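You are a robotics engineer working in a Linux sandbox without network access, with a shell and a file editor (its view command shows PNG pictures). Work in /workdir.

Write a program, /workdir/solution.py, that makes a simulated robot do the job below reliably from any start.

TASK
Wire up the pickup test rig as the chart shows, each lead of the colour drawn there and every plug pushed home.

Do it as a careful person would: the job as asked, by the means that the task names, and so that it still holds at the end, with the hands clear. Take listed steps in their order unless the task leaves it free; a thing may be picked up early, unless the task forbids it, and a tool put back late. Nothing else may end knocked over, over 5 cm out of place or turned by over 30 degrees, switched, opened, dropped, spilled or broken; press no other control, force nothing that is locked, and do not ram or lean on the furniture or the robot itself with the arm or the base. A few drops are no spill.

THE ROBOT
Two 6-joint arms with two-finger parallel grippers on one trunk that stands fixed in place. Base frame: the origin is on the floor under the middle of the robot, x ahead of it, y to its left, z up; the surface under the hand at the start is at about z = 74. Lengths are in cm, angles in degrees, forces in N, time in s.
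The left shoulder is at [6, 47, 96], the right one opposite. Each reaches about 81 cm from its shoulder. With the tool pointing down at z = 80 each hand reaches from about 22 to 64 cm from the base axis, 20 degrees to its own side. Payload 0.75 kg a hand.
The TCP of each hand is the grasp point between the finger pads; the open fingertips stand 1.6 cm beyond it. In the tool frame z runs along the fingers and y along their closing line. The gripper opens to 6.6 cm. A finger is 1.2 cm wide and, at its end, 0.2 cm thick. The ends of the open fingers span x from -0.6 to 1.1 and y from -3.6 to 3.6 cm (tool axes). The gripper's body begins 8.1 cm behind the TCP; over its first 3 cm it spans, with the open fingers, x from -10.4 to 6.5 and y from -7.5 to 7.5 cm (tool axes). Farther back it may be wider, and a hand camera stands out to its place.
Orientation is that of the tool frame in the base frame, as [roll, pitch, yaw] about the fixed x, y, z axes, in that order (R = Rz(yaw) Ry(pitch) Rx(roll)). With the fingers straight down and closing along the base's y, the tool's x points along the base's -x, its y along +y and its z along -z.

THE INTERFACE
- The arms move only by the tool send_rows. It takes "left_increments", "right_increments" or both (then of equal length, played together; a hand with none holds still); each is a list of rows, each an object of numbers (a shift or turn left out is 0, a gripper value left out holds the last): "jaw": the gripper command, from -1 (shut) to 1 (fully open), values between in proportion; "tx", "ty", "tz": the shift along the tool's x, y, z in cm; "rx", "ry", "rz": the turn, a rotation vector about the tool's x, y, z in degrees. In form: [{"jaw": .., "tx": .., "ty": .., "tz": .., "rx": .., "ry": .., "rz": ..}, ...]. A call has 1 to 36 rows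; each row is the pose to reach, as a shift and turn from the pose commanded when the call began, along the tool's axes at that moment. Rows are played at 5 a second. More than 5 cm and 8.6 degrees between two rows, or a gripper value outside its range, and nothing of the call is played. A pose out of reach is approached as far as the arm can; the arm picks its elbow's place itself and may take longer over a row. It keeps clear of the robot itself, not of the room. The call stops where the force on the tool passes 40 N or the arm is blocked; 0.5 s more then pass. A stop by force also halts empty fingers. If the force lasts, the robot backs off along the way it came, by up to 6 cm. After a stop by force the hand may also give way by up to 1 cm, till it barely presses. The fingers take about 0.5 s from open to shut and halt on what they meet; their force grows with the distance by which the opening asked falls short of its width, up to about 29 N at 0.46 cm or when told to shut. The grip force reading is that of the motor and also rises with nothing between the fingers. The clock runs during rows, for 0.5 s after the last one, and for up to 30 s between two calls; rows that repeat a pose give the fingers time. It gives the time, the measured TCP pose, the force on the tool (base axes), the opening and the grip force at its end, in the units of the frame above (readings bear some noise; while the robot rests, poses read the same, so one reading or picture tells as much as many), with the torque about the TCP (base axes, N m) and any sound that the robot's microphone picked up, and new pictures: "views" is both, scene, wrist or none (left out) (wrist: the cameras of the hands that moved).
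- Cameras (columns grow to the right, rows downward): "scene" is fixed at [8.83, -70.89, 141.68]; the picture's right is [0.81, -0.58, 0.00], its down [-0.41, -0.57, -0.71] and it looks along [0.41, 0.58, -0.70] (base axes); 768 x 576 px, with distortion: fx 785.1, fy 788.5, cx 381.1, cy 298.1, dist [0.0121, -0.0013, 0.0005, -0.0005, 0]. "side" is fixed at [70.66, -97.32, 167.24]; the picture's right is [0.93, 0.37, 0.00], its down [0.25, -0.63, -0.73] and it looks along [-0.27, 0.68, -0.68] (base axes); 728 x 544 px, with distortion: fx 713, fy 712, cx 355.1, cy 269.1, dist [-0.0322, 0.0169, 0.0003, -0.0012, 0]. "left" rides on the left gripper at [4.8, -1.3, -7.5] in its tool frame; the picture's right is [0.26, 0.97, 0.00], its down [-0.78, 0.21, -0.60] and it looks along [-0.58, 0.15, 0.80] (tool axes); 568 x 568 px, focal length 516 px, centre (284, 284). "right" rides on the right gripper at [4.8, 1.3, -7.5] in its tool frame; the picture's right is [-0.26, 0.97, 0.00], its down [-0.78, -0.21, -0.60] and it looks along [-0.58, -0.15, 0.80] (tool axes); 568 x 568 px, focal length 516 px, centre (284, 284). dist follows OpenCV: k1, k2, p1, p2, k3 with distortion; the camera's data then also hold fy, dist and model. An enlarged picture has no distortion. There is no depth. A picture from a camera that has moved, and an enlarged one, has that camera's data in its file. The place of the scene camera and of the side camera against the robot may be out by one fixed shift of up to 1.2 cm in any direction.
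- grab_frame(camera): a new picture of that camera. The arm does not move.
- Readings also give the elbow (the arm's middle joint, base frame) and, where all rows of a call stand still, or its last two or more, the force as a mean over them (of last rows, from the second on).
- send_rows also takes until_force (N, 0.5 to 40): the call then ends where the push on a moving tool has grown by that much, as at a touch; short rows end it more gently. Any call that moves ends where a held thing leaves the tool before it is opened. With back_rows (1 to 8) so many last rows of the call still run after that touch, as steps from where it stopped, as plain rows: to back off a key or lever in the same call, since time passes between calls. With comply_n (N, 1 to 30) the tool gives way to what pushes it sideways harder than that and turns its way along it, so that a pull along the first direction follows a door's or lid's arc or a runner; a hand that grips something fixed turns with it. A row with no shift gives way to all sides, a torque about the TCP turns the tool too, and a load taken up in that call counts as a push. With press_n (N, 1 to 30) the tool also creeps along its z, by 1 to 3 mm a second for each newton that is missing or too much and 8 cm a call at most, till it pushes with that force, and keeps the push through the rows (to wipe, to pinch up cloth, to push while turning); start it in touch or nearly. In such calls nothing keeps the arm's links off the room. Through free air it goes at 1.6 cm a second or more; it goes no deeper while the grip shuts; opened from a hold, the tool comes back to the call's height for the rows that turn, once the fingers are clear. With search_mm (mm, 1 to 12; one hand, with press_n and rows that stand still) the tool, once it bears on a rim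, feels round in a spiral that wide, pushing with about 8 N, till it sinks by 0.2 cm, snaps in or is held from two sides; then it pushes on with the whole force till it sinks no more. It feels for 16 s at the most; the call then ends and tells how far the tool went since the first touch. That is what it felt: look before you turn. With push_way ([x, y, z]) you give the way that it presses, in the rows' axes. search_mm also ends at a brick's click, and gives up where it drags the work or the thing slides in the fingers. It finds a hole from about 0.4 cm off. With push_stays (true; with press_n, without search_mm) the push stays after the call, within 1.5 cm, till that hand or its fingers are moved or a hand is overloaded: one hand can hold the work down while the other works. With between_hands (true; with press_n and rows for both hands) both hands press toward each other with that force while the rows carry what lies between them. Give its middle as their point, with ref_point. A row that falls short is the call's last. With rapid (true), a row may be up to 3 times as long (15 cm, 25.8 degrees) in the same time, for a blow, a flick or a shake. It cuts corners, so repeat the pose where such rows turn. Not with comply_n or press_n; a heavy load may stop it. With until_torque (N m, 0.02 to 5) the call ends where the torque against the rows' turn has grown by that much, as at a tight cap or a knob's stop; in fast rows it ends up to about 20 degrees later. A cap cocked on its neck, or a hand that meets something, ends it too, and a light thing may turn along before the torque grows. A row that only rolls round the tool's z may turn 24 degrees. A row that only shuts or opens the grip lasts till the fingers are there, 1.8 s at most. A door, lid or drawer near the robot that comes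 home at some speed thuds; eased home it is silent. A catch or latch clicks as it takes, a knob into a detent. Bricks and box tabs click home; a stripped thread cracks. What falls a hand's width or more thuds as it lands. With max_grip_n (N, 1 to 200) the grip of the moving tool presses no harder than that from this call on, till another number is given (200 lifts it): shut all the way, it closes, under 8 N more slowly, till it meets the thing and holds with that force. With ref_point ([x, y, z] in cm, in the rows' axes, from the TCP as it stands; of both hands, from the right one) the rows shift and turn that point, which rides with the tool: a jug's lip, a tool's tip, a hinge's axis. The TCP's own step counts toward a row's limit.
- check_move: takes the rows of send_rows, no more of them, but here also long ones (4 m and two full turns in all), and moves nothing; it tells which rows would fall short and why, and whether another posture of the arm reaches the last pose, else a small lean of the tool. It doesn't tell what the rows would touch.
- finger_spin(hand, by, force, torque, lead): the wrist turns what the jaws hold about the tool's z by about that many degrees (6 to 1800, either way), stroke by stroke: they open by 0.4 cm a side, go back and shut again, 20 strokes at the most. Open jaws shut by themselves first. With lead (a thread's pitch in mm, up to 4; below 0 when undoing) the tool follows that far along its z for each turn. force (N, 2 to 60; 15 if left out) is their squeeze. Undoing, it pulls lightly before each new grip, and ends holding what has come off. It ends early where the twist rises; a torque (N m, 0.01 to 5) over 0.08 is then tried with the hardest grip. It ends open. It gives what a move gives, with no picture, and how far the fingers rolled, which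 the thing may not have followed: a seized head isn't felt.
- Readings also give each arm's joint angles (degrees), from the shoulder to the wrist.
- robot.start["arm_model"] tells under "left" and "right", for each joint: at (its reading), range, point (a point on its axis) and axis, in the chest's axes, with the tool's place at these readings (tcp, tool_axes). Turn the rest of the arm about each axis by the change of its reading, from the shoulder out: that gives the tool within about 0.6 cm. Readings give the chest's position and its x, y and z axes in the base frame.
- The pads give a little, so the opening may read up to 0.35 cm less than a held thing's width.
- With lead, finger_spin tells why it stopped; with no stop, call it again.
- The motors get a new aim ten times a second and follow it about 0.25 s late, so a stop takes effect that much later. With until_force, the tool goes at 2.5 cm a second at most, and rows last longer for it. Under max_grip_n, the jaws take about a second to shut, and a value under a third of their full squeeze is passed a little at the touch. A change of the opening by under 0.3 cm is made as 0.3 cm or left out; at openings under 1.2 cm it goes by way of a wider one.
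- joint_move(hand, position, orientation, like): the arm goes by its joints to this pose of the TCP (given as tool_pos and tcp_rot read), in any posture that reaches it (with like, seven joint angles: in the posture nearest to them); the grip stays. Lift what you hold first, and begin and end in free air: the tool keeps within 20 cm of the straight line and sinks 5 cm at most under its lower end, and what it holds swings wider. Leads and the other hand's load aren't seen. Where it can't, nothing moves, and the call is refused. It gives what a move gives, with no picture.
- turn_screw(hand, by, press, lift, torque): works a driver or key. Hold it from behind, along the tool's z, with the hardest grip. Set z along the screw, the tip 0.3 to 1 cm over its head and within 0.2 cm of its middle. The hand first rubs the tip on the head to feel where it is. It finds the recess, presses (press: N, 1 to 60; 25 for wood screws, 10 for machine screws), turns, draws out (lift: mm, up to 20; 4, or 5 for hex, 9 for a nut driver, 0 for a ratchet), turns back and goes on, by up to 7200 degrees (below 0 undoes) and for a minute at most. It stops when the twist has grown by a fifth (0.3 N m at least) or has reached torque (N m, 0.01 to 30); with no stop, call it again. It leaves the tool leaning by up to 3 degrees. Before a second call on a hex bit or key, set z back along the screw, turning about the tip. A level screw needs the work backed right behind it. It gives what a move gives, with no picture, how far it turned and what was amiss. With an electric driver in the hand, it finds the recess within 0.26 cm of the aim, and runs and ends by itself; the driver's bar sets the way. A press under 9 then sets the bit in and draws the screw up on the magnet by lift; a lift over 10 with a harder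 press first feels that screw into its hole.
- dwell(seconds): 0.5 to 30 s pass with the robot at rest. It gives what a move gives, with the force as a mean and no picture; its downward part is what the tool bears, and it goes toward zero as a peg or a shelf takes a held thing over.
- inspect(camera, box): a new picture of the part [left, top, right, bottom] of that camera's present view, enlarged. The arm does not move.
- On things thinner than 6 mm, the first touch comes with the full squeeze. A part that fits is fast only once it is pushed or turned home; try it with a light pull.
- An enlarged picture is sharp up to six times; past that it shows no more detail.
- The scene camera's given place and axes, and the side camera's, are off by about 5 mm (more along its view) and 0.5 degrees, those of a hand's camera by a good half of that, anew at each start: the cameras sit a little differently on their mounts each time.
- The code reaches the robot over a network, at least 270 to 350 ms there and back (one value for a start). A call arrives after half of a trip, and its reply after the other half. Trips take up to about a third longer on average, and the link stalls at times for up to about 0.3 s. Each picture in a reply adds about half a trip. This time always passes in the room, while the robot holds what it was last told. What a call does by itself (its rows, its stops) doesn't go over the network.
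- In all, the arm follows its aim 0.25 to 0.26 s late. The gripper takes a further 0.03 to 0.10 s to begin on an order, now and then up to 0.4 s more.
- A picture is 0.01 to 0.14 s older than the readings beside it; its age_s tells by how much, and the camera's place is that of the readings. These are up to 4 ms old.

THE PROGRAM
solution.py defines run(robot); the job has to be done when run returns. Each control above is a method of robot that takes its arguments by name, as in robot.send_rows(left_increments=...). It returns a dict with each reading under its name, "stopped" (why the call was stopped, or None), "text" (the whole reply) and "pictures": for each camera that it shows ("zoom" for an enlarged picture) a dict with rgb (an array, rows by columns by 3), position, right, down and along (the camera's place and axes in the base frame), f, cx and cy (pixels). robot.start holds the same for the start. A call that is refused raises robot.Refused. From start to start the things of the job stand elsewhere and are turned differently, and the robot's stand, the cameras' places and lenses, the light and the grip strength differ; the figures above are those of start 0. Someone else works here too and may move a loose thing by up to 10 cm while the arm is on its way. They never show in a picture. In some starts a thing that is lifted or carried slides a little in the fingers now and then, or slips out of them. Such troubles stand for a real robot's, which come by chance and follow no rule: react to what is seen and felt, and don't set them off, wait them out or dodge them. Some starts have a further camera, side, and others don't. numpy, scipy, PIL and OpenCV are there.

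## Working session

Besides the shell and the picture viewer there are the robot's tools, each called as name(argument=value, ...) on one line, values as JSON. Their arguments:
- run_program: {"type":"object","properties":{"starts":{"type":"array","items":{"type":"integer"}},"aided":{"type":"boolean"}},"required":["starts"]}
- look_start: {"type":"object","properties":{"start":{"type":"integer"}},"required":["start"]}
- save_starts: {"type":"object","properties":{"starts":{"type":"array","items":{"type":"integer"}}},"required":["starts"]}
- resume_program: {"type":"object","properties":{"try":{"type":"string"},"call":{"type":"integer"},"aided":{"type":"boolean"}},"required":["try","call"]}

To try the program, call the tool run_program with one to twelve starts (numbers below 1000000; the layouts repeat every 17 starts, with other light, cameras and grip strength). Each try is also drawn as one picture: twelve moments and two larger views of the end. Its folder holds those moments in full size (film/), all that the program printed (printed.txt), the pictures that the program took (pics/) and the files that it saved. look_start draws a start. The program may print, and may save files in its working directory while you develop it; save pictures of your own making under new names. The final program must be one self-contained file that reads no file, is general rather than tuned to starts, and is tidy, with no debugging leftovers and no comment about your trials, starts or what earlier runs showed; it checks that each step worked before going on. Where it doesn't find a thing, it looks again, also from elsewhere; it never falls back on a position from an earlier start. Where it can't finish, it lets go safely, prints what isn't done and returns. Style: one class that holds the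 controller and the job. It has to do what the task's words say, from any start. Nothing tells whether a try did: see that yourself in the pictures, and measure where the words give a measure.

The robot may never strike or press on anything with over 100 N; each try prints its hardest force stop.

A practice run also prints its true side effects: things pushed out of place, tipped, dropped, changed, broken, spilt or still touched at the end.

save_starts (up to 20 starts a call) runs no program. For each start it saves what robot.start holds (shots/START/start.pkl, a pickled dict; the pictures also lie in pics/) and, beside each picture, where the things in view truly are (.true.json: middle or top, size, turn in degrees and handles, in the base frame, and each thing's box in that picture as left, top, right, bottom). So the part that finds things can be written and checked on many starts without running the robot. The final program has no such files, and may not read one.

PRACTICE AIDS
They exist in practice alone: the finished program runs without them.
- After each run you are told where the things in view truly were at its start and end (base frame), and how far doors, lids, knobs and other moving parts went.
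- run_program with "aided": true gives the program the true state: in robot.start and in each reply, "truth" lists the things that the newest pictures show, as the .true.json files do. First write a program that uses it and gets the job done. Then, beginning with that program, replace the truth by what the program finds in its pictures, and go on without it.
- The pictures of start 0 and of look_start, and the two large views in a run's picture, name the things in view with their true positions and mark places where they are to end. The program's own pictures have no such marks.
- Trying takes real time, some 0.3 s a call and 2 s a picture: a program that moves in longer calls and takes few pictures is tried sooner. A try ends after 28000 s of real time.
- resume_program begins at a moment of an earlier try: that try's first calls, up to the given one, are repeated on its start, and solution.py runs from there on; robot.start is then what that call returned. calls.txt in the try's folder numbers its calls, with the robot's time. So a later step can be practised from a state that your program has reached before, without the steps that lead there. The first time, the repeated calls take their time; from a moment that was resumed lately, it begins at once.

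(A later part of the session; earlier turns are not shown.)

```bash
cd /workdir/src; sed -n 420,700p c_class.py
```

```text
        self.bear(hand, self.place(hand, self.arms[hand].q, aim - UP * .3, TABLE_GRASP), TABLE_GRASP, -3 * UP)
        self.shut(hand, 'plug', plug)
        self.ease(hand)
        say('  closed', self.arms[hand].width, 'opening', width, 'at', self.at(hand, TABLE_GRASP) - aim, 'tilt', tilt_of(self.arms[hand].plug.axis))  #dev
        self.shift(hand, UP * max(TOP + 9 - aim[2], 3), pace=2.5)
        self.check(hand)

    def options(self, plugs):
        """The ways to pick the lead up, with their costs. Plugs that lie alone and have not been tried are best."""
        for plug, hand in product(plugs, SIDE):
            crowd = sum(2 * max(0, 2.6 - length(plug.middle - other.middle)) for other in plugs if other is not plug)
            tries = sum(length(plug.middle - p) < 1.2 for p in self.lead.tried)
            cost = self.hold_for(hand, plug)[0] + crowd + 4 * tries - 15 * plug.score
            if cost < np.inf:
                yield SimpleNamespace(cost=cost, tries=tries, hand=hand, plug=plug)

    def fetch(self):
        """Looks for the lead, first where it is likeliest to be, and picks it up."""
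        lead, options = self.lead, []
        searches = [partial(self.search_table, hand, out) for hand in (lead.side, OTHER[lead.side]) for out in (27, 38)]
        searches.insert(0 if lead.carried else 2, self.search_rig)
        for search in searches:
            plugs = search()
            say('  found', [(p.middle, p.axis, round(p.score, 2)) for p in plugs])  #dev
            options += self.options(plugs)
            if any(not option.tries and option.plug.score > .56 for option in options):
                break
        if not options:
            raise RuntimeError('no loose plug is within reach')
        best = min(options, key=lambda option: option.cost)
        say('  option', round(best.cost, 1), best.plug.middle, best.hand)  #dev
        lead.tried.append(best.plug.middle)
        if len(lead.tried) == 1:
            self.lanes[best.hand] = best.plug.middle[0]
        self.make_way(best.hand, best.plug.middle)
        self.pick(best.hand, best.plug)

    # ------------------------------------------------------------ from hand to hand

    def plugs_in_air(self, hand, aim, spread, ceiling):
        """Looks from two sides for plugs that hang within about spread of the aim."""
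        views = []
        for azimuth in (-42 * SIDE[hand], -78 * SIDE[hand]):
            R = lean(azimuth, TILT)
            p = self.within_reach(hand, R, aim - heading(azimuth) * (4 + 1.35 * spread))
            views.append(self.look(hand, self.goto(hand, R, p, width=OPEN, hold=3, views='wrist')))
        points = grid(aim, (spread + 1, spread + 1, spread), .3)
        axes = [-UP] + [axis for axis in ALL_AXES if 20 < slant_of(axis) < 100]
        plugs = find_plugs(views, self.lead.colour, points[(points[:, 2] > TOP + 3) & (points[:, 2] < ceiling)], axes, .45)
        for plug in plugs:
            plug.views = views
        say('  hanging', [v.n for v in views], [(p.middle - aim, p.axis, round(p.score, 2)) for p in plugs])  #dev
        return plugs

    def hanging_plug(self, hand, guess, spread, ceiling):
        """Finds the plug that hangs near the guess, in ever wider searches. An odd find gets a closer look."""
        for more in (0, 3, 6):
            plugs = self.plugs_in_air(hand, guess + UP * more, spread + more, ceiling)
            if plugs and spread + more > 3 and (more or hand == self.lead.worker or slant_of(plugs[0].axis) > 15):
                plugs = self.plugs_in_air(hand, plugs[0].middle, 3, ceiling)
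            if plugs:
                return plugs[0]
        raise RuntimeError('no plug hangs there')

    def carrying(self, hand):
        """The orientation in which a hand carries its end of the lead."""
        arm = self.arms[hand]
        return lean(FACING[hand], min(tilt_of(arm.plug.axis), 95) if arm.grasp == 'plug' else CORD_TILT)

    def aloft(self, hand):
        """Where a hand holds its plug so that the other one hangs free above the rig."""
        return np.array([self.rig[0] - 7, 5 * SIDE[hand], 121 if self.arms[hand].grasp == 'plug' else 113])

    def dangle(self, hand):
        """A hand lifts the lead by one end till it hangs free. Gives the plug that the other hand sees at the lower
        end."""
        arm, top = self.arms[hand], self.aloft(hand)
        p = self.at(hand, arm.plug.middle)
        via = [(*p[:2], max(p[2], 100)), (min(p[0], self.rig[0] + 6), p[1], max(p[2], top[2] - 4))]
        self.lead.carried = True
        self.goto(hand, self.carrying(hand), top, arm.plug.middle, via)
        self.check(hand)
        return self.hanging_plug(OTHER[hand], np.array([top[0] + 4, 3.5 * SIDE[hand], 100]), 6, top[2] - 4)

    def side_for(self, hand, p, point, axis, frame):
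        """The azimuth to come from to p, with the orientation that frame gives for it. A plug that hangs aslant is
        to point to one side."""
        azimuths = FACING[hand] + np.arange(-50, 91, 10) * SIDE[hand]
        for azimuth in sorted(azimuths, key=lambda a: max(abs(axis @ heading(a)), .2) + abs(a - FACING[hand]) / 300):
            if all(self.solve(hand, frame(azimuth), p - heading(azimuth) * back, point) is not None for back in (0, 7)):
                return azimuth
        return FACING[hand]

    def hand_cord(self):
        """The worker lifts the lead by one end, and the helper pinches the cord above the other plug, where it runs
        steeply upward."""
        helper, plug = self.lead.helper, self.dangle(self.lead.worker)
        cord = follow_cord(plug.views, self.lead.colour, plug)[2:]
        p = cord[1 + np.minimum(np.diff(cord[:, 2]), 1).argmax()]
        azimuth = self.side_for(helper, p, PINCH, plug.axis, partial(lean, tilt=CORD_TILT))
        R = lean(azimuth, CORD_TILT)
        say('  pinch', p, 'kink', ramp(slant_of(plug.axis), 15, 45), 'azimuth', azimuth, p - plug.middle)  #dev
        self.goto(helper, R, p - heading(azimuth) * 6, PINCH)
        self.goto(helper, R, p, PINCH, pace=2)
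        self.settle(helper, p, PINCH, .3)
        self.shut(helper, 'cord', plug)
        back = -heading(FACING[helper])
        self.goto(helper, self.carrying(helper), p + back * 7 + UP * 8, PINCH, [p + back * 6], hold=2)
        self.check(helper)

    def take(self, plug, azimuth, slant=0):
        """The worker takes a hanging plug, with the hand rolled aside by at least this slant. The body holds well
        only by its flats, so fingers that meet its corners come again from another side."""
        worker, aim = self.lead.worker, plug.middle - plug.axis * .2
        ways = azimuth - np.array([30, 20, 10]) * SIDE[worker]
        first = next((a for a in ways if self.solve(worker, taking(plug.axis, a, slant), aim) is not None), azimuth)
        for way in (first, first + 50 * SIDE[worker]):
            R = taking(plug.axis, way, slant)
            self.grip(worker, 3.6)
            self.goto(worker, R, aim - heading(way) * 3.5)
            self.goto(worker, R, aim, pace=1.5)
            self.settle(worker, aim, GRASP, .15, 3)
            self.shut(worker, 'plug', plug)
            say('  take', int((way - azimuth) * SIDE[worker]), self.arms[worker].width, self.look(worker).n)  #dev
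            if self.arms[worker].width < .8 or 1.03 < self.arms[worker].width < 1.185:
                break
        self.check(worker)

    def take_first(self):
        """The helper lifts the lead by one end, and the worker takes the plug at the other, rolled so that the top
        of its hand passes the cord."""
        worker, helper = self.lead.worker, self.lead.helper
        self.make_way(helper, np.r_[self.rig[0], 0, TOP])
        plug = self.dangle(helper)
        self.take(plug, self.side_for(worker, plug.middle, GRASP, plug.axis, partial(taking, plug.axis, slant=18)), 18)

    def take_second(self, first, second):
        """The worker takes the plug that hangs right below the helper's fingers, and the helper lets go. This is
        done on that side of the first socket from which the way to the second twists the cord least. The helper
        points a little toward the first socket, which keeps the cord out of the worker's way."""
        worker, helper, arm = self.lead.worker, self.lead.helper, self.arms[self.lead.helper]
        inward = SOCKETS[second][0] < SOCKETS[first][0]
        place = self.socket(first) + (-7 if inward else 8, 0, 13)
        azimuths = FACING[helper] - SIDE[helper] * np.arange(0 if inward else 40, -1, -10)
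        for _ in range(2):
            frames = [upright(arm.plug.axis, azimuth) for azimuth in azimuths]
            R = next((R for R in frames if self.solve(helper, R, place, arm.plug.middle) is not None), frames[-1])
            p = self.within_reach(helper, R, place, arm.plug.middle)
            self.goto(helper, R, p, arm.plug.middle)
            self.check(helper)
            plug = self.hanging_plug(worker, p, 3, p[2] + 9)
            if slant_of(plug.axis) < 18:
                break
            tool = self.tool(helper)
            arm.plug = SimpleNamespace(middle=moved(inverse(tool), plug.middle), axis=plug.axis @ tool[:3, :3])
        self.take(plug, FACING[worker])
        self.let_go(helper)

    def let_down(self, giver):
        """One hand lets go of its end of the lead, near where that will hang from the other."""
        places = {OTHER[giver]: self.aloft(OTHER[giver]) - UP * 3, giver: self.aloft(giver) * LEVEL + UP * 102}
        paths = {}
        with suppress(RuntimeError):
            for hand, p in places.items():
                point = self.arms[hand].plug.middle
                via = [self.at(hand, point) + (0, 4 * SIDE[hand], 5)]
                paths[hand] = self.path(hand, self.carrying(hand), p, point, via)
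            self.travel(paths, pace=2.5)
        self.let_go(giver)

    # ------------------------------------------------------------ plugging in

    def approaches(self, hand, name):
        """The azimuths to come from, and how good each is: clear of plugs and the robot, with the wrist bent."""
        socket, scores = self.socket(name), {}
        others = np.reshape([self.socket(other) - socket for other in self.holes if other != name], (-1, 3))
        for azimuth in azimuth_of(socket - SHOULDER[hand]) + np.arange(-60, 61, 5):
            R = lean(azimuth, TILT)
            qs = [self.solve(hand, R, socket + UP * z, near=NEUTRAL, reach=59.6) for z in (BODY, 8)]
            if all(q is not None for q in qs):
                back, aside = -others @ heading(azimuth), abs(others @ heading(azimuth + 90))
                room = (aside - np.minimum(2.2 + back / 4, 4.4))[abs(back - 7) < 9].min(initial=2)
                free = min(self.clearance(moved(self.tool(hand, qs[0]), HAND)), 1) + min(platform_gap(hand, qs[0]), 2.5)
                bend = min(30, *(abs(q[4]) for q in qs))
                scores[azimuth] = 10 * room + 6 * free + bend / 3 - abs(azimuth - FACING[hand]) / 15
        return scores

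    def approach(self, hand, name):
        scores = self.approaches(hand, name)
        if not scores:
            raise RuntimeError(f'the {hand} hand does not reach {name}')
        say('  approach', name, max(scores, key=scores.get), max(scores.values()))  #dev
        return max(scores, key=scores.get)

    def find_tip(self, hand, socket, azimuth):
        """Lowers the plug toward the socket and sees how it sits in the fingers. Gives its tip in the tool frame,
        and the last view."""
        arm, colour = self.arms[hand], self.lead.colour
        for _ in range(3):
            before, R = arm.plug, upright(arm.plug.axis, azimuth)
            tip = before.middle + before.axis * (BODY + PIN[colour])
            views = [self.look(hand, self.goto(hand, R, socket + UP * z, tip, pace=2.5, hold=2, views='wrist'))
                     for z in (4.8, 3.1, 1.6)]
            self.check(hand)
            plug = held_plug(views[::-1], colour, before)
            say('  in hand', views[-1].n, plug.middle, 'was', before.middle, 'tilt', tilt_of(plug.axis), tilt_of(before.axis), plug.score)  #dev
            if -18 < tilt_of(plug.axis) - TILT < 13:
                arm.plug = SimpleNamespace(middle=plug.middle, axis=unit(plug.axis * [1, 0, 1]))
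                if abs(tilt_of(plug.axis) - tilt_of(before.axis)) < 7:
                    return plug.middle + plug.axis * (BODY + PIN[colour]), views[-1]
            self.shift(hand, UP * 9)
        arm.askew = True
        raise RuntimeError('the plug has turned in the fingers')

    def stroke(self, hand, p, tip, wrist, touch=True):
        """Goes up and comes down on p with the wrist still. The three big joints slide all the way, so that their
        friction is known and the tip lands where it should. Gives where it got to."""
        arm = self.arms[hand]
        q = self.place(hand, np.r_[arm.q[:3], wrist.q], p, tip)
        above = self.place(hand, q, p + UP * 1.2, tip)
        run_up = above - DOWNWARD * [.9, 2.4, 2.2, 0, 0, 0]
        path = [above + (above - q) * .7, run_up, run_up, *np.linspace(run_up, above, 4)[1:],
                *np.linspace(above, q, 4)[1:]]
        if touch:
            path += list(np.linspace(q, self.place(hand, q, p - UP * .35, tip) + strain(hand, q, tip, -4 * UP), 5)[1:])
        path = path + np.r_[(sag(hand, q) + arm.bias + DOWNWARD * FRICTION)[:3], wrist.command - wrist.q]
        self.steer(hand, [(arm.command + path[0] + (above - q) * .7) / 2, *path])
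        arm.way[:3] = DOWNWARD[:3]
        if not touch:
            arm.bias[:3] += (q - arm.q)[:3].clip(-1, 1)
        return self.at(hand, tip)

    def find_hole(self, hand, socket, tip, azimuth):
        """Sets the tip down beside the hole, sees the way from there, and feels for the hole. Gives it, or None."""
        arm, R = self.arms[hand], upright(self.arms[hand].plug.axis, azimuth)
        along = unit(R @ (tip - arm.mounts[0][:3, 3]) * LEVEL)
        across = np.cross(UP, along)
        self.loc = loc = lambda e: np.array([e @ along, e @ across, e[2]])  #dev
        aim = socket + across * .9 * SIDE[hand]
        self.goto(hand, R, aim + UP * 1.8, tip, pace=2)
        wrist = SimpleNamespace(q=arm.q[3:], command=arm.command[3:])
        for _ in range(2):
            if length(self.stroke(hand, aim + UP, tip, wrist, False) - aim - UP) < .4:
                break
        for _ in range(3):
            p = self.stroke(hand, aim, tip, wrist)
            if p[2] > aim[2] - .3:
                break
            aim[2] = p[2]
        view = self.look(hand)
        seen_tip = moved(view.tool, tip)
        hole, drift = p + hit(view, hole_pixel(view, socket), seen_tip[2]) - seen_tip, (aim - p) * LEVEL * .7
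        say('  ref', view.n, 'stroke err', loc(p - aim), 'hole', loc(hole - socket), 'seen', loc(hit(view, hole_pixel(view, socket), TOP) - socket))  #dev
        if abs(hole[2] - socket[2]) > .8:
            return None
        cells = grid((0, 0, 0), (.8, .5, 0), .04)
        odds = (1 + (cells[:, 0] / .2) ** 2 + (cells[:, 1] / .1) ** 2) ** -2.5
        cells = hole + cells @ [along, across, UP]
        near = np.exp(-.5 * (length(cells[:, None] - cells) / .12) ** 2)
        for k in range(6):
            aim = cells[(near @ odds).argmax()]
            p = self.stroke(hand, aim + drift, tip, wrist)
            say('  try', loc(aim - hole)[:2], 'got', loc(p - hole))  #dev
            if .07 < hole[2] - p[2] < .22:
                self.press(hand, p, tip, self.tool(hand)[:3, :3], -5 * UP)
            self.check(hand)
            if hole[2] - self.at(hand, tip)[2] >= .22:
                return np.r_[self.at(hand, tip)[:2], hole[2]]
            odds *= 1 - .85 * np.exp(-(length((cells - p) * LEVEL) / .11) ** 4)
            drift = drift + (aim - p) * LEVEL * max(.3, 1 / (k + 2))
        return None

    def press(self, hand, hole, point, R, force):
        """Pushes with this force over the hole, with a slow to and fro that gets the joints past their friction."""
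        q = self.solve(hand, R, np.r_[hole[:2], self.at(hand, point)[2]], point, reach=59.98, gap=-2)
        if q is not None and abs(q - self.arms[hand].q).max() < 25:
            rest = q + sag(hand, q) + self.arms[hand].bias + strain(hand, q, point, force)
            swing = (DOWNWARD * FRICTION + strain(hand, q, point, 4 * R[:, 2])) * -np.sign(force[2])
            self.steer(hand, [rest + swing * k for k in (-.5, -1, -1, -.3, .3, .6, .8, 1)])
            say('   press', -force[2], 'tilt', tilt_of(-UP @ R), self.loc(self.at(hand, point) - hole), 'F', self.loc(np.array(self.reading[hand + '_contact_force'])), self.arms[hand].width)  #dev
```

```bash
cd /workdir/src; sed -n 700,960p c_class.py
```

```text
    def push(self, hand, hole, point, R, pushes, enough=np.inf):
        """Goes through the pushes till the plug snaps in, or the point has gone too deep or off the hole."""
        for force, rock, aside in pushes:
            self.press(hand, hole, point, R @ turn(ACROSS * rock), R[:, 1] * aside - UP * force)
            if self.snapped:
                return self.press(hand, hole, point, R, -12 * UP)
            off = self.at(hand, point) - hole
            if -off[2] > enough or length(off * LEVEL) > .7:
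                return

    def draw_out(self, hand, point, R, height):
        """Pulls, harder and harder, till a point of the tool has risen to this height."""
        start = self.at(hand, point)
        for force in PULLS:
            self.press(hand, start, point, R, UP * force)
            if self.at(hand, point)[2] > height:
                self.ease(hand)
                self.shift(hand, UP * 3)
                return self.check(hand)
        self.ease(hand)
        raise RuntimeError('the plug is stuck')

    def push_by_sleeve(self, hand, hole, R):
        """Takes the plug by its sleeve, so that the fingertips bear on the end of its body, and pushes."""
        height, self.arms[hand].grasp = 2 * BODY + .95, None
        for _ in range(3):
            self.grip(hand, 2)
            self.goto(hand, R, hole + UP * (height + .5), CORNER, pace=1.5)
            self.settle(hand, hole + UP * height, CORNER, .1)
            width = self.grip(hand, 0)
            say('  sleeve', height, width, self.look(hand).n)  #dev
            if .47 < width < .8:
                with suppress(RuntimeError):
                    self.push(hand, hole, CORNER, R, SLEEVE_PUSHES)
                return self.ease(hand)
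            height += .45 if width > .8 else -.35 if width > .3 else -.55

    def begin(self, hand, hole, tip, R, view):
        """Pushes lightly. Tells whether the pin went into the hole, rather than the plug through the fingers."""
        for force, rock in FIRST_PUSHES:
            self.push(hand, hole, tip, R, [(force, rock, 0)])
            shift = 0 if self.snapped else plug_shift(view, self.look(hand), self.arms[hand].plug)
            say('   shift', shift, self.nview)  #dev
            if shift > 8:
                break
            if self.snapped or hole[2] - self.at(hand, tip)[2] > PIN[self.lead.colour] - .8:
                return True
        return False

    def enter(self, hand, name, azimuth):
        """Gets the pin well into the socket's hole. Gives the plug's tip and the tool's orientation. What the hole
        is off along the camera's line of sight is an error of the tip, which the camera can't tell."""
        socket = self.socket(name)
        for _ in range(3):
            tip, view = self.find_tip(hand, socket, azimuth)
            hole = self.find_hole(hand, socket, tip, azimuth)
            if hole is None:
                say('  NO ENTRY')  #dev
                self.shift(hand, UP * 3)
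                continue
            R, sight = self.tool(hand)[:3, :3], unit(tip - view.mount[:3, 3])
            error = sight * ((hole - socket) @ R @ sight)
            self.holes[name], tip = hole - R @ error, tip - error
            if self.begin(hand, self.holes[name], tip, R, view):
                return tip, R
            say('  SHALLOW')  #dev
            self.draw_out(hand, tip, R, self.holes[name][2] + .2)
            del self.holes[name]
        self.arms[hand].askew = True
        raise RuntimeError(f'the plug does not go into {name}')

    def carry(self, hand, socket, azimuth):
        """A hand takes its plug to above the socket, while the other keeps its end of the lead out of the way."""
        arm, other = self.arms[hand], OTHER[hand]
        helped, R = bool(self.arms[other].grasp), upright(arm.plug.axis, azimuth)
        paths = {hand: self.path(hand, R, socket + UP * 7, via=[socket + UP * (24 if helped else 12)])}
        if helped:
            R = self.carrying(other)
            p = self.within_reach(other, R, socket + heading(-105 * SIDE[hand]) * 9 + UP * 19, PINCH)
            paths[other] = self.path(other, R, p, PINCH, [p + UP * 10])
        arm.askew = helped
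        self.travel(paths)
        say('  carried', self.at(hand) - socket - UP * 7, [self.reading[h + '_contact_force'] for h in paths])  #dev
        if length(self.at(hand) - socket - UP * 7) > 2:
            raise RuntimeError('the cord is caught')
        arm.askew = False
        if helped:
            self.check(other)

    def plug_in(self, hand, name):
        """A hand puts its plug into this socket and pushes it home."""
        socket, azimuth = self.socket(name), self.approach(hand, name)
        self.carry(hand, socket, azimuth)
        self.snapped = False
        tip, R = self.enter(hand, name, azimuth)
        if not self.snapped:
            with suppress(RuntimeError):
                self.push(hand, self.holes[name], tip, R, BODY_PUSHES, PIN[self.lead.colour] + .15)
        fingers_on_box = self.at(hand, CORNER)[2] < self.holes[name][2] + .25
        say('  corner', self.at(hand, CORNER)[2] - self.holes[name][2])  #dev
        self.ease(hand)
        R, back = lean(azimuth, TILT), -heading(azimuth)
        for anyway in (fingers_on_box, False):
            if anyway or not self.snapped:
                self.push_by_sleeve(hand, self.holes[name], R)
        if not self.snapped:
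            raise RuntimeError(f'the plug does not snap into {name}')
        self.home.add(name)
        self.arms[hand].grasp = None
        self.grip(hand, 2.2)
        self.shift(hand, UP * 4 + back * 4, pace=2)
        self.goto(hand, R, socket + UP * 13 + back * 10)
        if self.arms[OTHER[hand]].grasp != 'cord':
            self.shift(hand, UP * 15 + back * 2)

    def unplug(self, name):
        """The worker draws the plug out of this socket again, and keeps it."""
        hand, hole = self.lead.worker, self.holes[name]
        azimuth, middle = self.approach(hand, name), hole + UP * (BODY if name in self.home else BODY + .5)
        R, back, aim = lean(azimuth, TILT), -heading(azimuth), middle + UP * .15
        self.withdraw(hand)
        if all(socket in self.holes for socket in self.lead.sockets):
            self.withdraw(OTHER[hand])
        self.goto(hand, R, aim + (UP + back) * 3, via=[aim + UP * 26 + back * 3], near=NEUTRAL, turned_at=.6, width=3)
        self.goto(hand, R, aim, pace=1.5)
        self.settle(hand, aim, GRASP, .1)
        self.home.discard(name)
        self.shut(hand, 'plug', SimpleNamespace(middle=middle, axis=-UP))
        self.lead.carried = True
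        if self.arms[hand].width > .8:
            self.draw_out(hand, GRASP, R, aim[2] + PIN[self.lead.colour])
        del self.holes[name]
        self.check(hand)

    # ------------------------------------------------------------ the job

    def next_step(self):
        """Does what has to come next, by what the sockets and the hands hold. A helper that holds a plug well puts
        it in itself. A lead whose second plug has got away is taken out again by its first one."""
        lead = self.lead
        worker, helper = self.arms[lead.worker], self.arms[lead.helper]
        taken = [name for name in lead.sockets if name in self.holes]
        free = [name for name in lead.sockets if name not in taken]
        proud = [name for name in taken if name not in self.home]
        say(' step', lead.colour, taken, proud, worker.grasp, helper.grasp, 'call', self.calls, 't', self.reading['time']); self.dump()  #dev
        if proud or (taken and not worker.grasp and not helper.grasp):
            self.unplug((proud or taken)[0])
        elif taken and not worker.grasp and helper.grasp == 'cord':
            self.take_second(*taken, *free)
        elif taken:
            hand = lead.worker if worker.grasp else lead.helper
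            if self.arms[hand].askew:
                self.withdraw(hand)
            else:
                self.plug_in(hand, *free)
        elif not worker.grasp and not helper.grasp:
            self.fetch()
        elif not worker.grasp:
            self.take_first()
        elif not helper.grasp:
            self.hand_cord()
        elif helper.grasp == 'plug' and (helper.askew or not self.approaches(lead.helper, free[1])):
            self.let_down(lead.helper)
        elif worker.askew:
            self.let_down(lead.worker)
        else:
            self.plug_in(lead.worker, free[0])

    def regroup(self):
        """After a step went wrong: finds out what the hands still hold, and gets the empty ones out of the way."""
        for hand, arm in self.arms.items():
            with suppress(RuntimeError, self.robot.Refused):
                self.check(hand)
            if not arm.grasp:
                with suppress(RuntimeError, self.robot.Refused):
                    self.withdraw(hand)

    def lay(self, hand):
        """Lays the lead that hangs from this hand out beside the rig, where one has been taken away."""
        x, y, z = self.lanes.get(hand, self.rig[0]), self.rig[1], self.at(hand)[2]
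        R, far, near = lean(FACING[hand], 30), y + 36 * SIDE[hand], y + 24 * SIDE[hand]
        low = self.within_reach(hand, R, np.array([x, near, TABLE + 3]))
        self.goto(hand, R, low, via=[(x, far, z), (x, far, TABLE + 22)], turned_at=.5)

    def put_down(self):
        """Lets go of the lead close above the table, or above the rig if one end of it is in a socket."""
        lead = self.lead
        loose, lead.carried = not any(name in self.holes for name in lead.sockets), False
        with suppress(RuntimeError, self.robot.Refused):
            if loose and all(arm.grasp for arm in self.arms.values()):
                self.let_down(lead.worker)
        for hand, arm in self.arms.items():
            with suppress(RuntimeError, self.robot.Refused):
                if arm.grasp and loose:
                    self.lay(hand)
                elif arm.grasp:
                    self.shift(hand, UP * (TOP + 8 - self.at(hand)[2]))
            with suppress(RuntimeError, self.robot.Refused):
                self.withdraw(hand)

    def wire(self, colour, first, second, side):
        """Puts in one lead. The worker does the plugging; it is the hand on the lead's side if that reaches."""
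        worker = side if self.approaches(side, first) and self.approaches(side, second) else OTHER[side]
        self.lead = SimpleNamespace(colour=colour, sockets=(first, second), side=side, worker=worker,
                                    helper=OTHER[worker], carried=False, tried=[])
        self.resumed()  #dev
        say('==', self.lead, 't', self.reading['time'])  #dev
        troubles = []
        while not self.home >= {first, second}:
            try:
                self.next_step()
            except (RuntimeError, self.robot.Refused) as trouble:
                print(f'{colour} lead: {trouble}')
                say('FAIL', trouble, 'call', self.calls, [arm.width for arm in self.arms.values()]); self.shot()  #dev
                troubles.append(str(trouble)[:40])
                self.regroup()
                if len(troubles) == 12:
                    return self.put_down()
                if troubles.count(troubles[-1]) % 3 == 0:
                    self.put_down()
        self.shot()  #dev

    def check_rig(self):
        """Looks for sockets that have lost their plug."""
        sightings = dict.fromkeys(self.holes, 0)
        for view in self.views_of_rig():
            spots = empty_sockets(view, self.rig)
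            places = hit(view, spots[spots[:, 2] > 2.5, :2], TOP)
            for name in sightings:
                sightings[name] += (length(places - self.socket(name)) < .5).any()
        say('check', sum(sightings.values()), [name for name in sightings if sightings[name]])  #dev
        self.holes = {name: hole for name, hole in self.holes.items() if sightings[name] < 2}
        self.home &= set(self.holes)

    def work(self):
        try:
            self.prepare()
            for _ in range(2):
                for colour, first, second, side in CHART:
                    if not self.home >= {first, second}:
                        self.wire(colour, first, second, side)
                self.check_rig()
                if self.home == set(SOCKETS):
                    break
        except (RuntimeError, self.robot.Refused) as trouble:
            print(f'stopped: {trouble}')
        for hand in SIDE:
            with suppress(RuntimeError, self.robot.Refused):
                self.withdraw(hand)
        for name in SOCKETS:
            if name not in self.home:
                print(f'not done: {name} has no plug pushed home')


def run(robot):
    Wiring(robot).work()
```

```bash
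cd /workdir/src; cat b_vision.py; cat d_dev.py x_full.py x_sab.py off.py ed.py build.py
```

```text
# ---------------------------------------------------------------- pictures

def make_view(picture):
    U, _, V = np.linalg.svd(np.array([picture['right'], picture['down'], picture['along']]).T)
    view = SimpleNamespace(rgb=picture['rgb'], T=pose(U @ V, picture['position']),
                           f=np.array([picture['f'], picture.get('fy', picture['f'])], float),
                           c=np.array([picture['cx'], picture['cy']], float) - .5)
    if 'dist' in picture:
        K = np.array([[view.f[0], 0, view.c[0]], [0, view.f[1], view.c[1]], [0, 0, 1]])
        view.rgb = cv2.undistort(view.rgb, K, np.array(picture['dist'], float))
    return view


def project(view, points, T=None):
    T = view.T if T is None else T
    d = (np.asarray(points, float) - T[:3, 3]) @ T[:3, :3]
    return d[..., :2] / np.maximum(d[..., 2:], 1e-3) * view.f + view.c


def ray(view, uv):
    return unit(np.concatenate([(uv - view.c) / view.f, np.ones(uv.shape[:-1] + (1,))], -1) @ view.T[:3, :3].T)


def hit(view, uv, z):
    """Where the rays through these pixels meet the height z."""
    d = ray(view, uv)
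    return view.T[:3, 3] + d * (z - view.T[2, 3]) / d[..., 2:]


def scale(view, points):
    """Pixels for a cm at about the distance of these points."""
    return view.f[0] / np.median(length(points - view.T[:3, 3]))


def sample(image, uv):
    """The image's values at a table of pixels; zero outside it."""
    parts = np.array_split(uv.astype(np.float32), len(uv) // 30000 + 1)
    return np.dstack([np.concatenate([cv2.remap(np.ascontiguousarray(image[..., k:k + 4]), p, None, cv2.INTER_LINEAR)
                                      for p in parts]) for k in range(0, image.shape[2], 4)])


def top_view(view, centre, half, z, res):
    """The picture laid out flat at height z, res pixels to a cm; where it is valid; and each pixel's place."""
    spans = [c - h + np.arange(int(2 * h * res) + 1) / res for c, h in zip(centre, half)]
    places = np.stack(np.meshgrid(*spans, [z], indexing='ij'), -1)[:, :, 0]
    uv = project(view, places).astype(np.float32)
    valid = ((uv > 0) & (uv < np.array(view.rgb.shape[1::-1]) - 1)).all(-1)
    flat = cv2.remap(view.rgb, uv, None, cv2.INTER_LINEAR, borderMode=cv2.BORDER_REPLICATE)
    return flat.astype(np.float32), valid, places


def ring_mean(image, inner, outer, res):
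    n = int(outer * res + 1)
    r = np.hypot(*np.mgrid[-n:n + 1, -n:n + 1])
    kernel = np.clip(outer * res - r + .5, 0, 1) * (np.clip(r - inner * res + .5, 0, 1) if inner else 1)
    return cv2.filter2D(image.astype(np.float32), -1, kernel / kernel.sum())


def rough_rig(view):
    """The rig's middle, from the green, purple and orange boxes in its front row."""
    flat, valid, places = top_view(view, (45, 0), (35, 35), TOP, 4)
    r, g, b = np.moveaxis(cv2.GaussianBlur(flat, (0, 0), 1) + 4, 2, 0)
    boxes = {11: (g > 1.2 * r) & (g > 1.1 * b), 0: (b > 1.35 * g) & (r > 1.08 * g), -11: (r > 1.45 * g) & (g > 1.7 * b)}
    score = sum(np.roll(cv2.blur((mask & valid).astype(np.float32), (33, 25)), -4 * y, 1) for y, mask in boxes.items())
    return places.reshape(-1, 3)[cv2.GaussianBlur(score, (0, 0), 3).argmax(), :2] + [10.8, 0]


def empty_sockets(view, rig, res=16):
    """Dark holes in bright rings on top of the rig: column, row and clearness of each."""
    flat, valid, places = top_view(view, rig, (19, 22), TOP, res)
    grey = flat.min(2)
    ring, hole = ring_mean(grey, .38, .6, res), ring_mean(grey, 0, .2, res)
    uneven = np.sqrt(np.maximum(ring_mean(grey * grey, .38, .6, res) - ring * ring, 0))
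    tint = ring_mean(flat.max(2) - grey, .38, .6, res)
    score = (ring - hole) / (uneven + .06 * ring + .15 * tint + 2) * (ring_mean(valid, .38, .6, res) > .99)
    r, found = int(.42 * res), []
    disc = np.hypot(*np.mgrid[-r:r + 1, -r:r + 1]) <= r
    for i, j in np.argwhere(((score == maximum_filter(score, res)) & (score > 1.6))[r:-r, r:-r]) + r:
        patch, depth = np.s_[i - r:i + r + 1, j - r:j + r + 1], ring[i, j] - hole[i, j]
        weight = np.clip(ring[i, j] - .25 * depth - grey[patch], 0, .5 * depth) * disc
        found.append([*project(view, np.tensordot(weight, places[patch]) / weight.sum()), score[i, j]])
    return np.reshape(found, (-1, 3))


def match_sockets(view, sockets, spots, most_turn, slack=1.0):
    """Pairs sockets with spots by turning the camera; gives the indices of both."""
    distance = length(sockets - view.T[:3, 3])
    wanted, seen = unit(sockets - view.T[:3, 3]), ray(view, spots[:, :2])
    pairs = np.argwhere(wanted @ seen.T > np.cos(np.radians(most_turn)))
    best, match = 0, np.zeros((2, 0), int)
    for k, (i, j) in enumerate(pairs):
        for m, n in pairs[:k]:
            if i == m or j == n or abs(length(wanted[i] - wanted[m]) / length(seen[j] - seen[n]) - 1) > .1:
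                continue
            U, _, V = np.linalg.svd(wanted[[i, m]].T @ seen[[j, n]])
            R = U @ np.diag([1, 1, np.linalg.det(U @ V)]) @ V
            angle = np.degrees(np.arccos(np.clip((np.trace(R) - 1) / 2, -1, 1)))
            miss = length(wanted[:, None] - seen @ R.T) * distance[:, None]
            good = np.nonzero(miss.min(1) < slack)[0]
            nearest = miss.argmin(1)[good]
            score = (1 - .4 * miss[good, nearest] / slack) @ np.minimum(spots[nearest, 2], 4) - .1 * angle
            if angle < most_turn and score > best:
                best, match = score, (good, nearest)
    return match


def hole_pixel(view, socket, spread=.5, res=40):
    """Where the socket's hole is seen at close range; where it is expected, if it is hidden."""
    flat, valid, places = top_view(view, socket, (2, 2), socket[2], res)
    grey = cv2.GaussianBlur(np.log(flat.min(2) + 4), (0, 0), 2.5)
    ring = [np.roll(grey, np.round(19 * heading(a)[:2]).astype(int), (0, 1)) for a in range(0, 360, 30)]
    off = length(project(view, places) - project(view, socket)) / scale(view, socket)
    rough = (np.sort(ring, 0)[2:8].mean(0) - ring_mean(grey, 0, .19, res)) * valid * np.exp(-.5 * (off / spread) ** 2)
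    near = length(places - places.reshape(-1, 3)[rough.argmax()]) < .25
    fine = (ring_mean(grey, .36, .56, res) - ring_mean(grey, 0, .2, res)) * valid * near
    return project(view, places.reshape(-1, 3)[fine.argmax()] if fine.max() > .5 else socket)


def log_colour(view, blur):
    return np.log(cv2.GaussianBlur(view.rgb.astype(np.float32), (0, 0), blur) + 4)


def wood_colour(views):
    """The table's log colour, against which a camera's colours are judged."""
    L = np.log(np.reshape([view.rgb for view in views], (-1, 3)) + 4.)
    red, blue = L[:, 0] - L[:, 1], L[:, 2] - L[:, 1]
    wood = (red > .02) & (red < .35) & (blue < -.12) & (blue > -.75) & (L[:, 1] > np.log(85))
    return np.median(L[wood], 0) if wood.sum() > 50 else np.log([175., 150, 105])


def ramp(x, start, end):
    return np.clip((x - start) / (end - start), 0, 1)


def paint(L, colour):
    """How much log colours, less that of the wood, look like a lead's colour, from 0 to 1."""
    light, red, blue = L[..., 1], L[..., 0] - L[..., 1], L[..., 2] - L[..., 1]
    if colour == 'red':
        return ramp(red, .25, .6) * ramp(blue, -.45, -.18)
    if colour == 'yellow':
        return ramp(blue, -.2, -.5) * ramp(abs(red), .36, .24)
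    if colour == 'green':
        return ramp(red, -.3, -.6) * ramp(blue, .55, .3)
    if colour == 'blue':
        return ramp(blue, .47, .66) * ramp(red, -.24, -.42)
    neutral = ramp(abs(red + .15), .4, .25) * ramp(blue, .85, .65)
    return ramp(light, -.2, -.5) * neutral * np.maximum(ramp(blue, .12, .25), ramp(light, -1, -1.4))


def layers(view, colour, blur, gloss=0, past_fingers=True):
    """For each pixel: three log colours, its paint with highlights up to gloss wide filled in, and whether it
    shows the room rather than a finger."""
    L = log_colour(view, blur) - view.wood
    shown = np.ones(L.shape[:2], np.uint8)
    if past_fingers:
        for finger in np.split(moved(view.tool, finger_points(view.width)), 2):
            cv2.fillConvexPoly(shown, cv2.convexHull(project(view, finger).astype(np.int32)), 0)
    painted = cv2.morphologyEx((paint(L, colour) * shown).astype(np.float32), cv2.MORPH_CLOSE,
                               cv2.getStructuringElement(cv2.MORPH_ELLIPSE, (int(gloss) | 1,) * 2))
    return np.dstack([L, painted, shown]).astype(np.float32)


def fingertip_shift(views):
    """Where the open fingertips are seen, from where the camera's place would put them (tool axes)."""
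    view, image = views[0], np.median([log_colour(view, .8) for view in views], 0)
    T, points, outward = inverse(view.tool) @ view.T, [], []
    for side in (-1, 1):
        corners = np.array([(-.2, 0, 1.6), (.8, 0, 1.6), (.8, .12, 1.6), (1, .85, .6)]) + ACROSS * view.width / 2
        corners[:, 1] *= side
        uv = project(view, corners, T)
        for i in (0, 2):
            normal = unit((uv[i + 1] - uv[i])[::-1] * [1, -1])
            points += list(between(corners[i:i + 2], np.linspace(.08, .92, 8), (0, 1)))
            outward += [normal * np.sign(normal @ (uv[i] - uv.mean(0)))] * 8
    shift = np.zeros(3)
    for half, step, band in (((.7, .5, .9), .06, 4), ((.22,) * 3, .03, 1.3), ((.075,) * 3, .01, 1.3)):
        shifts = grid(shift, half, step)
        uv, out = project(view, shifts[:, None] + points, T), band * np.array(outward)
        edge = (sample(image, uv + out) - sample(image, uv - out)).mean(2).clip(0)
        shift = shifts[np.log((edge / (edge + .5)).reshape(len(shifts), 4, -1).mean(2) + .05).mean(1).argmax()]
    return shift


# ---------------------------------------------------------------- plugs and cords
# A plug's pose is the middle of its body and its axis, which points toward the pin.

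INSIDE = np.array([*product((-1, -.35, .35, 1), (-.4, 0, .4)), (-1.6, 0), (-2, 0), (-2.5, 0)]).T
FLAT = np.eye(3)[:2]
FLAT_AXES = np.array([heading(a) for a in range(0, 360, 15)])


def directions(spacing):
    """Unit vectors all round, about this many degrees apart."""
    return np.array([lean(azimuth, tilt)[:, 2] for tilt in np.arange(spacing / 2, 180, spacing) for azimuth
                     in np.linspace(0, 360, int(360 / spacing * np.sin(np.radians(tilt))), endpoint=False)])


ALL_AXES, DIRECTIONS = np.array([axis for axis in directions(20) if slant_of(axis) < 140]), directions(7)


def outline(colour, close):
    """Points on a plug's outline, as columns: along, across, the radius of the rim that the point lies on,
    the way out (along, across), and the part of the outline that it belongs to."""
    pin, r, rows = PIN[colour], .275 if colour == 'red' else .175, []
    end = BODY + pin
    for s in (-1, 1):
        rows += [(BODY + pin * f, s * r, 0, 0, s, 4) for f in (.35, .55, .75)]
        if close:
            rows += [(a, s * .62, 0, 0, s, 0) for a in np.linspace(-1.1, 1.1, 6)]
            rows += [(BODY + .04, s * b, .6, 1, 0, 1) for b in (.06, .24, .34)]
            rows += [(-BODY, s * b, .64, -1, 0, 2) for b in (.44, .5)]
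            rows += [(a, s * b, 0, 0, s, 3) for a, b in ((-1.6, .36), (-1.9, .325), (-2.2, .29))]
            rows += [(end, s * r * .2, r * .5, 1, 0, 5), (end - .08, s * r * .7, 0, .45, s * .9, 5)]
        else:
            rows += [(a, s * .63, 0, 0, s, s > 0) for a in np.linspace(-1.1, 1.1, 6)]
            rows += [(BODY, s * b, .66, 1, 0, 2) for b in (.36, .48)] + [(-BODY, s * .48, .66, -1, 0, 3)]
            rows += [(a, s * b, 0, 0, s, 3) for a, b in ((-1.7, .34), (-2.1, .29))]
            rows += [(end, s * r * .3, r * .6, 1, 0, 4)]
    return np.array(rows).T


def plug_pixels(view, T, middles, axes, shape, band):
    """For plugs at these poses: the pixels just inside the outline, those just outside it, and some on the body."""
    along, across, rim, out_along, out_across, _ = shape
    eye = T[:3, 3] - middles
    side = unit(np.cross(axes, eye))
    frame = np.stack([axes, side, np.cross(side, axes)], 1)
    facing = np.sign((eye * axes).sum(1)[:, None] - along)
    bulge = -out_along * facing * np.sqrt(np.maximum(rim ** 2 - across ** 2, 0))

    def pixels(*place):
        return project(view, middles[:, None] + np.stack(np.broadcast_arrays(*place), -1) @ frame, T)

    return (pixels(along - band * out_along, across - band * out_across, bulge),
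            pixels(along + band * out_along, across + band * out_across, bulge), pixels(*INSIDE, 0))


def likeness(views, images, colour, middles, axes, band):
    """How well plugs at these poses fit the pictures, from 0 to 1."""
    shape = outline(colour, False)
    parts = np.eye(5)[shape[5].astype(int)]
    fill = fill_count = edge = edge_count = 0
    for view, image in zip(views, images):
        inner, outer, body = (sample(image, uv) for uv in plug_pixels(view, view.T, middles, axes, shape, band))
        fill, fill_count = fill + (body[..., 3] * body[..., 4]).sum(1), fill_count + body[..., 4].sum(1)
        shown, step = inner[..., 4] * outer[..., 4], length((inner - outer)[..., :3])
        edge, edge_count = edge + (shown * step / (step + .3)) @ parts, edge_count + shown @ parts
    return fill / (fill_count + 1) * np.exp(np.log((edge + .1) / (edge_count + .5)).mean(1))


def polish(score, middle, axis, moves, size, halvings):
    """Pattern search for the best pose; a move is a shift and a change of the axis."""
    steps = np.array(list(product((0, -1, 1), repeat=len(moves)))) @ moves
    for _ in range(40):
        middles, axes = middle + size * steps[:, :3], unit(axis + size * steps[:, 3:])
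        scores = score(middles, axes)
        best = scores.argmax()
        middle, axis = middles[best], axes[best]
        if best == 0:
            size, halvings = size / 2, halvings - 1
            if not halvings:
                break
    return SimpleNamespace(middle=middle, axis=axis, score=scores[best])


def find_plugs(views, colour, points, axes, least, shifts=np.eye(3)):
    """The plugs of a colour near these points and axes, best first. The first axis is always tried. A plug may leave
    its point by these shifts only; one that can't rise lies flat."""
    scales = [scale(view, points) for view in views]
    images = [layers(view, colour, max(.05 * s, .7), .8 * s) for view, s in zip(views, scales)]
    looks = np.array([sample(cv2.GaussianBlur(image[..., 3:], (0, 0), .2 * s), project(view, points)[:, None])[:, 0]
                      for view, image, s in zip(views, images, scales)])
    shown = looks[..., 1] > .9
    points = points[((looks[..., 0] * shown).sum(0) > .6 * shown.sum(0)) & (shown.sum(0) > (len(shifts) == 3))]
    if not len(points):
        return []
    scores = np.array([likeness(views, images, colour, points, np.tile(axis, (len(points), 1)), .22) for axis in axes])

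    def refined(point, axis):
        turns = square_to(axis) if np.any(shifts @ UP) else np.cross(UP, axis)[None]
        moves = np.block([[shifts, 0 * shifts], [0 * turns, .6 * turns]])
        return polish(partial(likeness, views, images, colour, band=.1), point, axis, moves, .12, 4)

    found = []
    for _ in range(8):
        if scores.max() < .7 * least:
            break
        near = length(points - points[scores.max(0).argmax()]) < .8
        starts = {0, *np.argsort(-scores[:, near].max(1))[:3]}
        plug = max((refined(points[(scores[k] * near).argmax()], axes[k]) for k in starts), key=lambda fit: fit.score)
        scores[:, near | (length(points - plug.middle) < 1.1)] = 0
        found.append(plug)
    found.sort(key=lambda plug: -plug.score)
    return [plug for k, plug in enumerate(found)
            if plug.score > least and all(length(plug.middle - better.middle) > .9 for better in found[:k])]


def held_plug(views, colour, guess):
    """The pose, in the tool frame, of the plug between the fingers. Only edges that stay put in all views count."""
    view, shape = views[0], outline(colour, True)
    T, askew = inverse(view.tool) @ view.T, np.cross(ACROSS, guess.axis)
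    images = [layers(other, colour, 1.1, 35, False)[..., :4] for other in views]
    part = shape[5].astype(int)
    parts, band = np.eye(6)[part] / np.bincount(part), np.array([.08, .05, .14, .07, .04, .045])[part]
    along_pin = (BODY + PIN[colour] - np.arange(.07, .6, .075))[:, None]

    def score(middles, axes):
        inner, outer, body = plug_pixels(view, T, middles, axes, shape, band)
        pin = project(view, middles[:, None] + along_pin * axes[:, None], T)
        step = np.exp(np.mean([np.log(.03 + length((sample(i, inner) - sample(i, outer))[..., :3])) for i in images], 0))
        fill = np.mean([sample(i, body)[..., 3].mean(1) for i in images], 0)
        broken = np.mean([length(np.diff(sample(i, pin)[..., :3], axis=1)).max(1) for i in images], 0)
        odd = .5 * np.minimum(broken, .6) + .02 * np.log1p((axes @ askew / .07) ** 2) + .02 * (axes[:, 1] / .03) ** 2
        return np.sqrt(fill) * np.exp(np.log((step / (step + .4)) @ parts).mean(1) - odd)

    middles = guess.middle + grid((0, 0, 0), (1.21, .21, 0), .06) @ [guess.axis, ACROSS, askew]
    axes = [turn(ACROSS * angle) @ guess.axis for angle in range(-30, 31, 3)]
    scores = np.array([score(middles, np.tile(axis, (len(middles), 1))) for axis in axes])
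    fits = []
    for k in np.argsort(-scores.max(1))[:3]:
        shifts, turns = np.array([axes[k], ACROSS]), np.array([np.cross(ACROSS, axes[k]) * .8, ACROSS * .3])
        moves = np.block([[shifts, 0 * shifts], [0 * turns, turns]])
        fits.append(polish(score, middles[scores[k].argmax()], axes[k], moves, .03, 3))
    return max(fits, key=lambda fit: fit.score)


def plug_shift(before, after, plug):
    """By how many pixels the rear end of a held plug has moved up or down between two views."""
    place = tuple(project(before, moved(before.tool, plug.middle - plug.axis * BODY)))
    template, window = (cv2.getRectSubPix(log_colour(view, 1), size, place)
                        for view, size in ((before, (44, 28)), (after, (64, 88))))
    return abs(cv2.matchTemplate(window, template, cv2.TM_CCOEFF_NORMED).max(1).argmax() - 30)


def cord_likeness(view, image, lines, halves):
    """How clearly a cord runs along each line of points, with its edges within one of these distances."""
    side = unit(np.cross(lines[:, -1:] - lines[:, :1], lines - view.T[:3, 3]))
    middle = sample(image, project(view, lines))
    step = np.max([np.min([length((sample(image, project(view, lines + side * half * way)) - middle)[..., :3])
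                           for way in (-1, 1)], 0) for half in halves], 0)
    return (middle[..., 3] * step / (step + .3)).mean(1)


def follow_cord(views, colour, plug, stride=1.3):
    """Points on the cord, a stride apart, from the sleeve of a hanging plug on."""
    images = [layers(view, colour, .8, 5) for view in views]
    paths, scores = plug.middle - plug.axis * np.array([[[2.6 - stride], [2.6]]]), np.zeros(1)
    for _ in range(5):
        straight = unit(paths[:, -1] - paths[:, -2]) @ DIRECTIONS.T
        old, new = np.nonzero(straight > .6)
        lines = paths[old, -1:] + DIRECTIONS[new, None] * np.linspace(.25, 1, 4)[:, None] * stride
        fit = np.prod([cord_likeness(view, image, lines, [.33]) + .2 for view, image in zip(views, images)], 0)
        scores = scores[old] + np.log(fit) + 1.5 * straight[old, new] + .3 * DIRECTIONS[new, 2]
        best = np.argsort(-scores)[:40]
        paths, scores = np.concatenate([paths[old[best]], lines[best, -1:]], 1), scores[best]
    return paths[0, 1:]


def cord_in_fingers(view, colour):
    """How clearly a cord or a plug's sleeve of this colour runs out of the shut fingers on the camera's side."""
    lines = moved(view.tool, [[(x, y + slope * (x - .6), z + .35 * x) for x in np.linspace(1.4, 2.8, 10)] for y, z, slope
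                              in product(np.arange(-.3, .31, .1), (-.5, .3, 1.1), np.arange(-.6, .61, .05))])
    return cord_likeness(view, layers(view, colour, 1.5, 0, False), lines, (.36, .55, .85)).max()



# ---- development only
import pickle, os, re, time, copy
np.set_printoptions(precision=2, suppress=True, linewidth=200)
def say(*a):
    t=re.sub(r'np\.(?:float|int)\d+\(([^)]*)\)',r'\1',' '.join(map(str,a))); t=re.sub(r'array\((\[[^]]*\])\)',r'\1',t); t=re.sub(r'(\.\d\d)\d+',r'\1',t); t=re.sub(r'(?<=\S) +',' ',t).replace('[ ','[').replace(' ,',',')
    with open('say.txt','a') as f: print(t,file=f)
class Dev(Wiring):
    STATE=('arms','rig','holes','home','lead','lanes')
    SHOTS=True
    def __init__(s,robot):
        s.log=[('start',{},s.strip(robot.start))]; s.calls=0; s.nview=0; s.nshot=0; s.fixed={}; s.old=None; s.truth=robot.start.get('truth')
        s.loc=lambda e:e
        for h in SIDE:
            if h not in robot.start.setdefault('pictures',{}): robot.start['pictures'][h]=robot.grab_frame(camera=h)['pictures'][h]; s.calls+=1
        Wiring.__init__(s,robot)
    def strip(s,o):
        o=dict(o); o['pictures']={c:{k:v for k,v in p.items() if k!='rgb'} for c,p in o.get('pictures',{}).items()}; return o
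    def call(s,name,**k):
        try: o=Wiring.call(s,name,**k)
        except s.robot.Refused as e: s.calls+=1; raise
        s.calls+=1; s.log.append((name,k,s.strip(o)))
        if o.get('truth'): s.truth=o['truth']
        if 'time' in o:
            odd=[l[:110] for l in o['text'].split('\n') if 'reach' in l or not l.startswith(('left','right','time','chest','stops so','truth'))]
            if odd and name!='joint_move': say('   TEXT',odd)
        return o
    def keep(s,v,hand):
        s.nview+=1; v.n=s.nview; v.hand=hand; os.makedirs('views',exist_ok=True)
        pickle.dump(dict(v.__dict__,rgb=None,call=s.calls,truth=s.truth),open(f'views/{v.n:03d}.pkl','wb')); cv2.imwrite(f'views/{v.n:03d}.png',v.rgb[:,:,::-1])
    def dump(s):
        d={k:getattr(s,k) for k in s.STATE}; d['arms']={h:SimpleNamespace(**dict(a.__dict__,sightings=[],mounts=a.mounts[:1]+a.mounts[-30:])) for h,a in s.arms.items()}; d['calls']=s.calls
        os.makedirs('states',exist_ok=True); pickle.dump(d,open(f'states/{s.calls:04d}.pkl','wb'))
    def restore(s,f):
        d=pickle.load(open(f,'rb')); s.calls+=d.pop('calls'); s.__dict__.update(d); s.read(s.robot.start); s.old=s.lead; s.prepare=lambda:None
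    def resumed(s):
        if s.old is not None and s.old.sockets==s.lead.sockets: s.lead=s.old; s.old=None
    def save(s): pickle.dump(s.log,open('log.pkl','wb'))
    def shot(s,p=None,half=26,cam='side'):
        if not s.SHOTS: return
        p=np.r_[s.rig,86] if p is None else p
        if cam not in s.fixed:
            try: s.fixed[cam]=make_view(s.call('grab_frame',camera=cam)['pictures'][cam])
            except s.robot.Refused: s.fixed[cam]=None
        if s.fixed[cam] is None: return s.shot(p,half,'scene')
        v=s.fixed[cam]; uv=project(v,p); r=half*v.f[0]/length(p-v.T[:3,3]); H,W=v.rgb.shape[:2]; r=min(r,H/2-1)
        uv=np.clip(uv,r,[W-r,H-r]); im=s.call('inspect',camera=cam,box=[int(x) for x in (*(uv-r),*(uv+r))])['pictures']['zoom']['rgb']
        s.nshot+=1; os.makedirs('shots',exist_ok=True); cv2.imwrite(f'shots/{s.nshot:03d}.png',cv2.resize(im[:,:,::-1],(640,640),interpolation=cv2.INTER_AREA)); say('  shot',s.nshot)
    MOST=4; fails=0
    def regroup(s):
        s.fails+=1
        if s.fails>s.MOST: raise KeyboardInterrupt
        Wiring.regroup(s)
    def work(s):
        try: Wiring.work(s)
        except KeyboardInterrupt: say('CAPPED')
def run(robot):
    s=Dev(robot)
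    try: s.work(); say('home',len(s.home),s.reading['time'])
    finally: s.save()
import inspect, random
class Sab(Dev):
    KINDS='ABCDEF'; SHARE=.4
    def wire(s,*a):
        s.armed=s.rng.choice(s.KINDS) if s.rng.random()<s.SHARE else None
        return Dev.wire(s,*a)
    def play(s,commands,width=None,hold=1,**options):
        n=len(next(iter(commands.values()))); victim=None
        if getattr(s,'armed',None) and n>3:
            st=[f.function for f in inspect.stack(0)[1:6]]; L=s.lead; taken=any(x in s.holes for x in L.sockets); k=s.armed
            if k=='A' and st[:3]==['travel','goto','dangle']: victim=next(iter(commands))
            if k in 'BC' and st[:2]==['travel','carry'] and not taken: victim=L.worker if k=='B' else L.helper
            if k=='D' and st[:3]==['travel','goto','take_second'] and taken and L.helper in commands: victim=L.helper
            if k=='E' and st[:2]==['travel','carry'] and taken: victim=L.worker
            if k=='F' and st[:3]==['travel','shift','pick']: victim=next(iter(commands))
        if victim and s.arms[victim].grasp:
            k=max(1,int(s.rng.uniform(.2,.95)*n)); say('SABOTAGE',s.armed,victim,k,n,'call',s.calls); s.armed=None
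            Dev.play(s,{h:p[:k] for h,p in commands.items()},width,0)
            s.grip(victim,3.5); s.grip(victim,3.5); s.grip(victim,0)
            if s.arms[victim].grasp=='plug' or s.rng.random()<.5: raise RuntimeError('let go on purpose')
            commands={h:p[k:] for h,p in commands.items()}
        return Dev.play(s,commands,width,hold,**options)
def run(robot):
    s=Sab(robot); s.rng=random.Random(int(sum(robot.start['left_tool_pos'])*100)+SEED)
    try: s.work(); say('home',len(s.home),s.reading['time'])
    finally: s.save()
SEED=1
import sys,pickle,glob,subprocess
subprocess.run(['python3','/workdir/src/build.py','x_full.py','/tmp/dev.py']); exec(open('/tmp/dev.py').read())
say=lambda *a:print(*a)
def loadv(run,n):
    run=glob.glob('/workdir/runs/'+run)[0]; v=SimpleNamespace(**pickle.load(open(f'{run}/views/{n:03d}.pkl','rb'))); v.rgb=cv2.imread(f'{run}/views/{n:03d}.png')[:,:,::-1].copy(); return v
def savei(im,f='/workdir/view/a.png'): cv2.imwrite(f,np.clip(im,0,255).astype(np.uint8)[:,:,::-1])
class Ed:
    def __init__(s,f): s.f='/workdir/src/'+f; s.s=open(s.f).read()
    def rep(s,a,b):
        assert s.s.count(a)==1,(s.s.count(a),a)
        s.s=s.s.replace(a,b); open(s.f,'w').write(s.s)
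    def span(s,a,b,new):
        i=s.s.index(a); j=s.s.index(b,i); s.s=s.s[:i]+new+s.s[j:]; open(s.f,'w').write(s.s)
A,B,C=Ed('a_base.py'),Ed('b_vision.py'),Ed('c_class.py')
import sys,re
src=''.join(open('/workdir/src/'+f).read() for f in ('a_base.py','b_vision.py','c_class.py'))
if sys.argv[1]=='final': src=re.sub(r'(?m)^.*#dev\n','',src)
else: src+=open('/workdir/src/d_dev.py').read()+open('/workdir/src/'+sys.argv[1]).read()
open(sys.argv[2] if len(sys.argv)>2 else '/workdir/solution.py','w').write(src)
```

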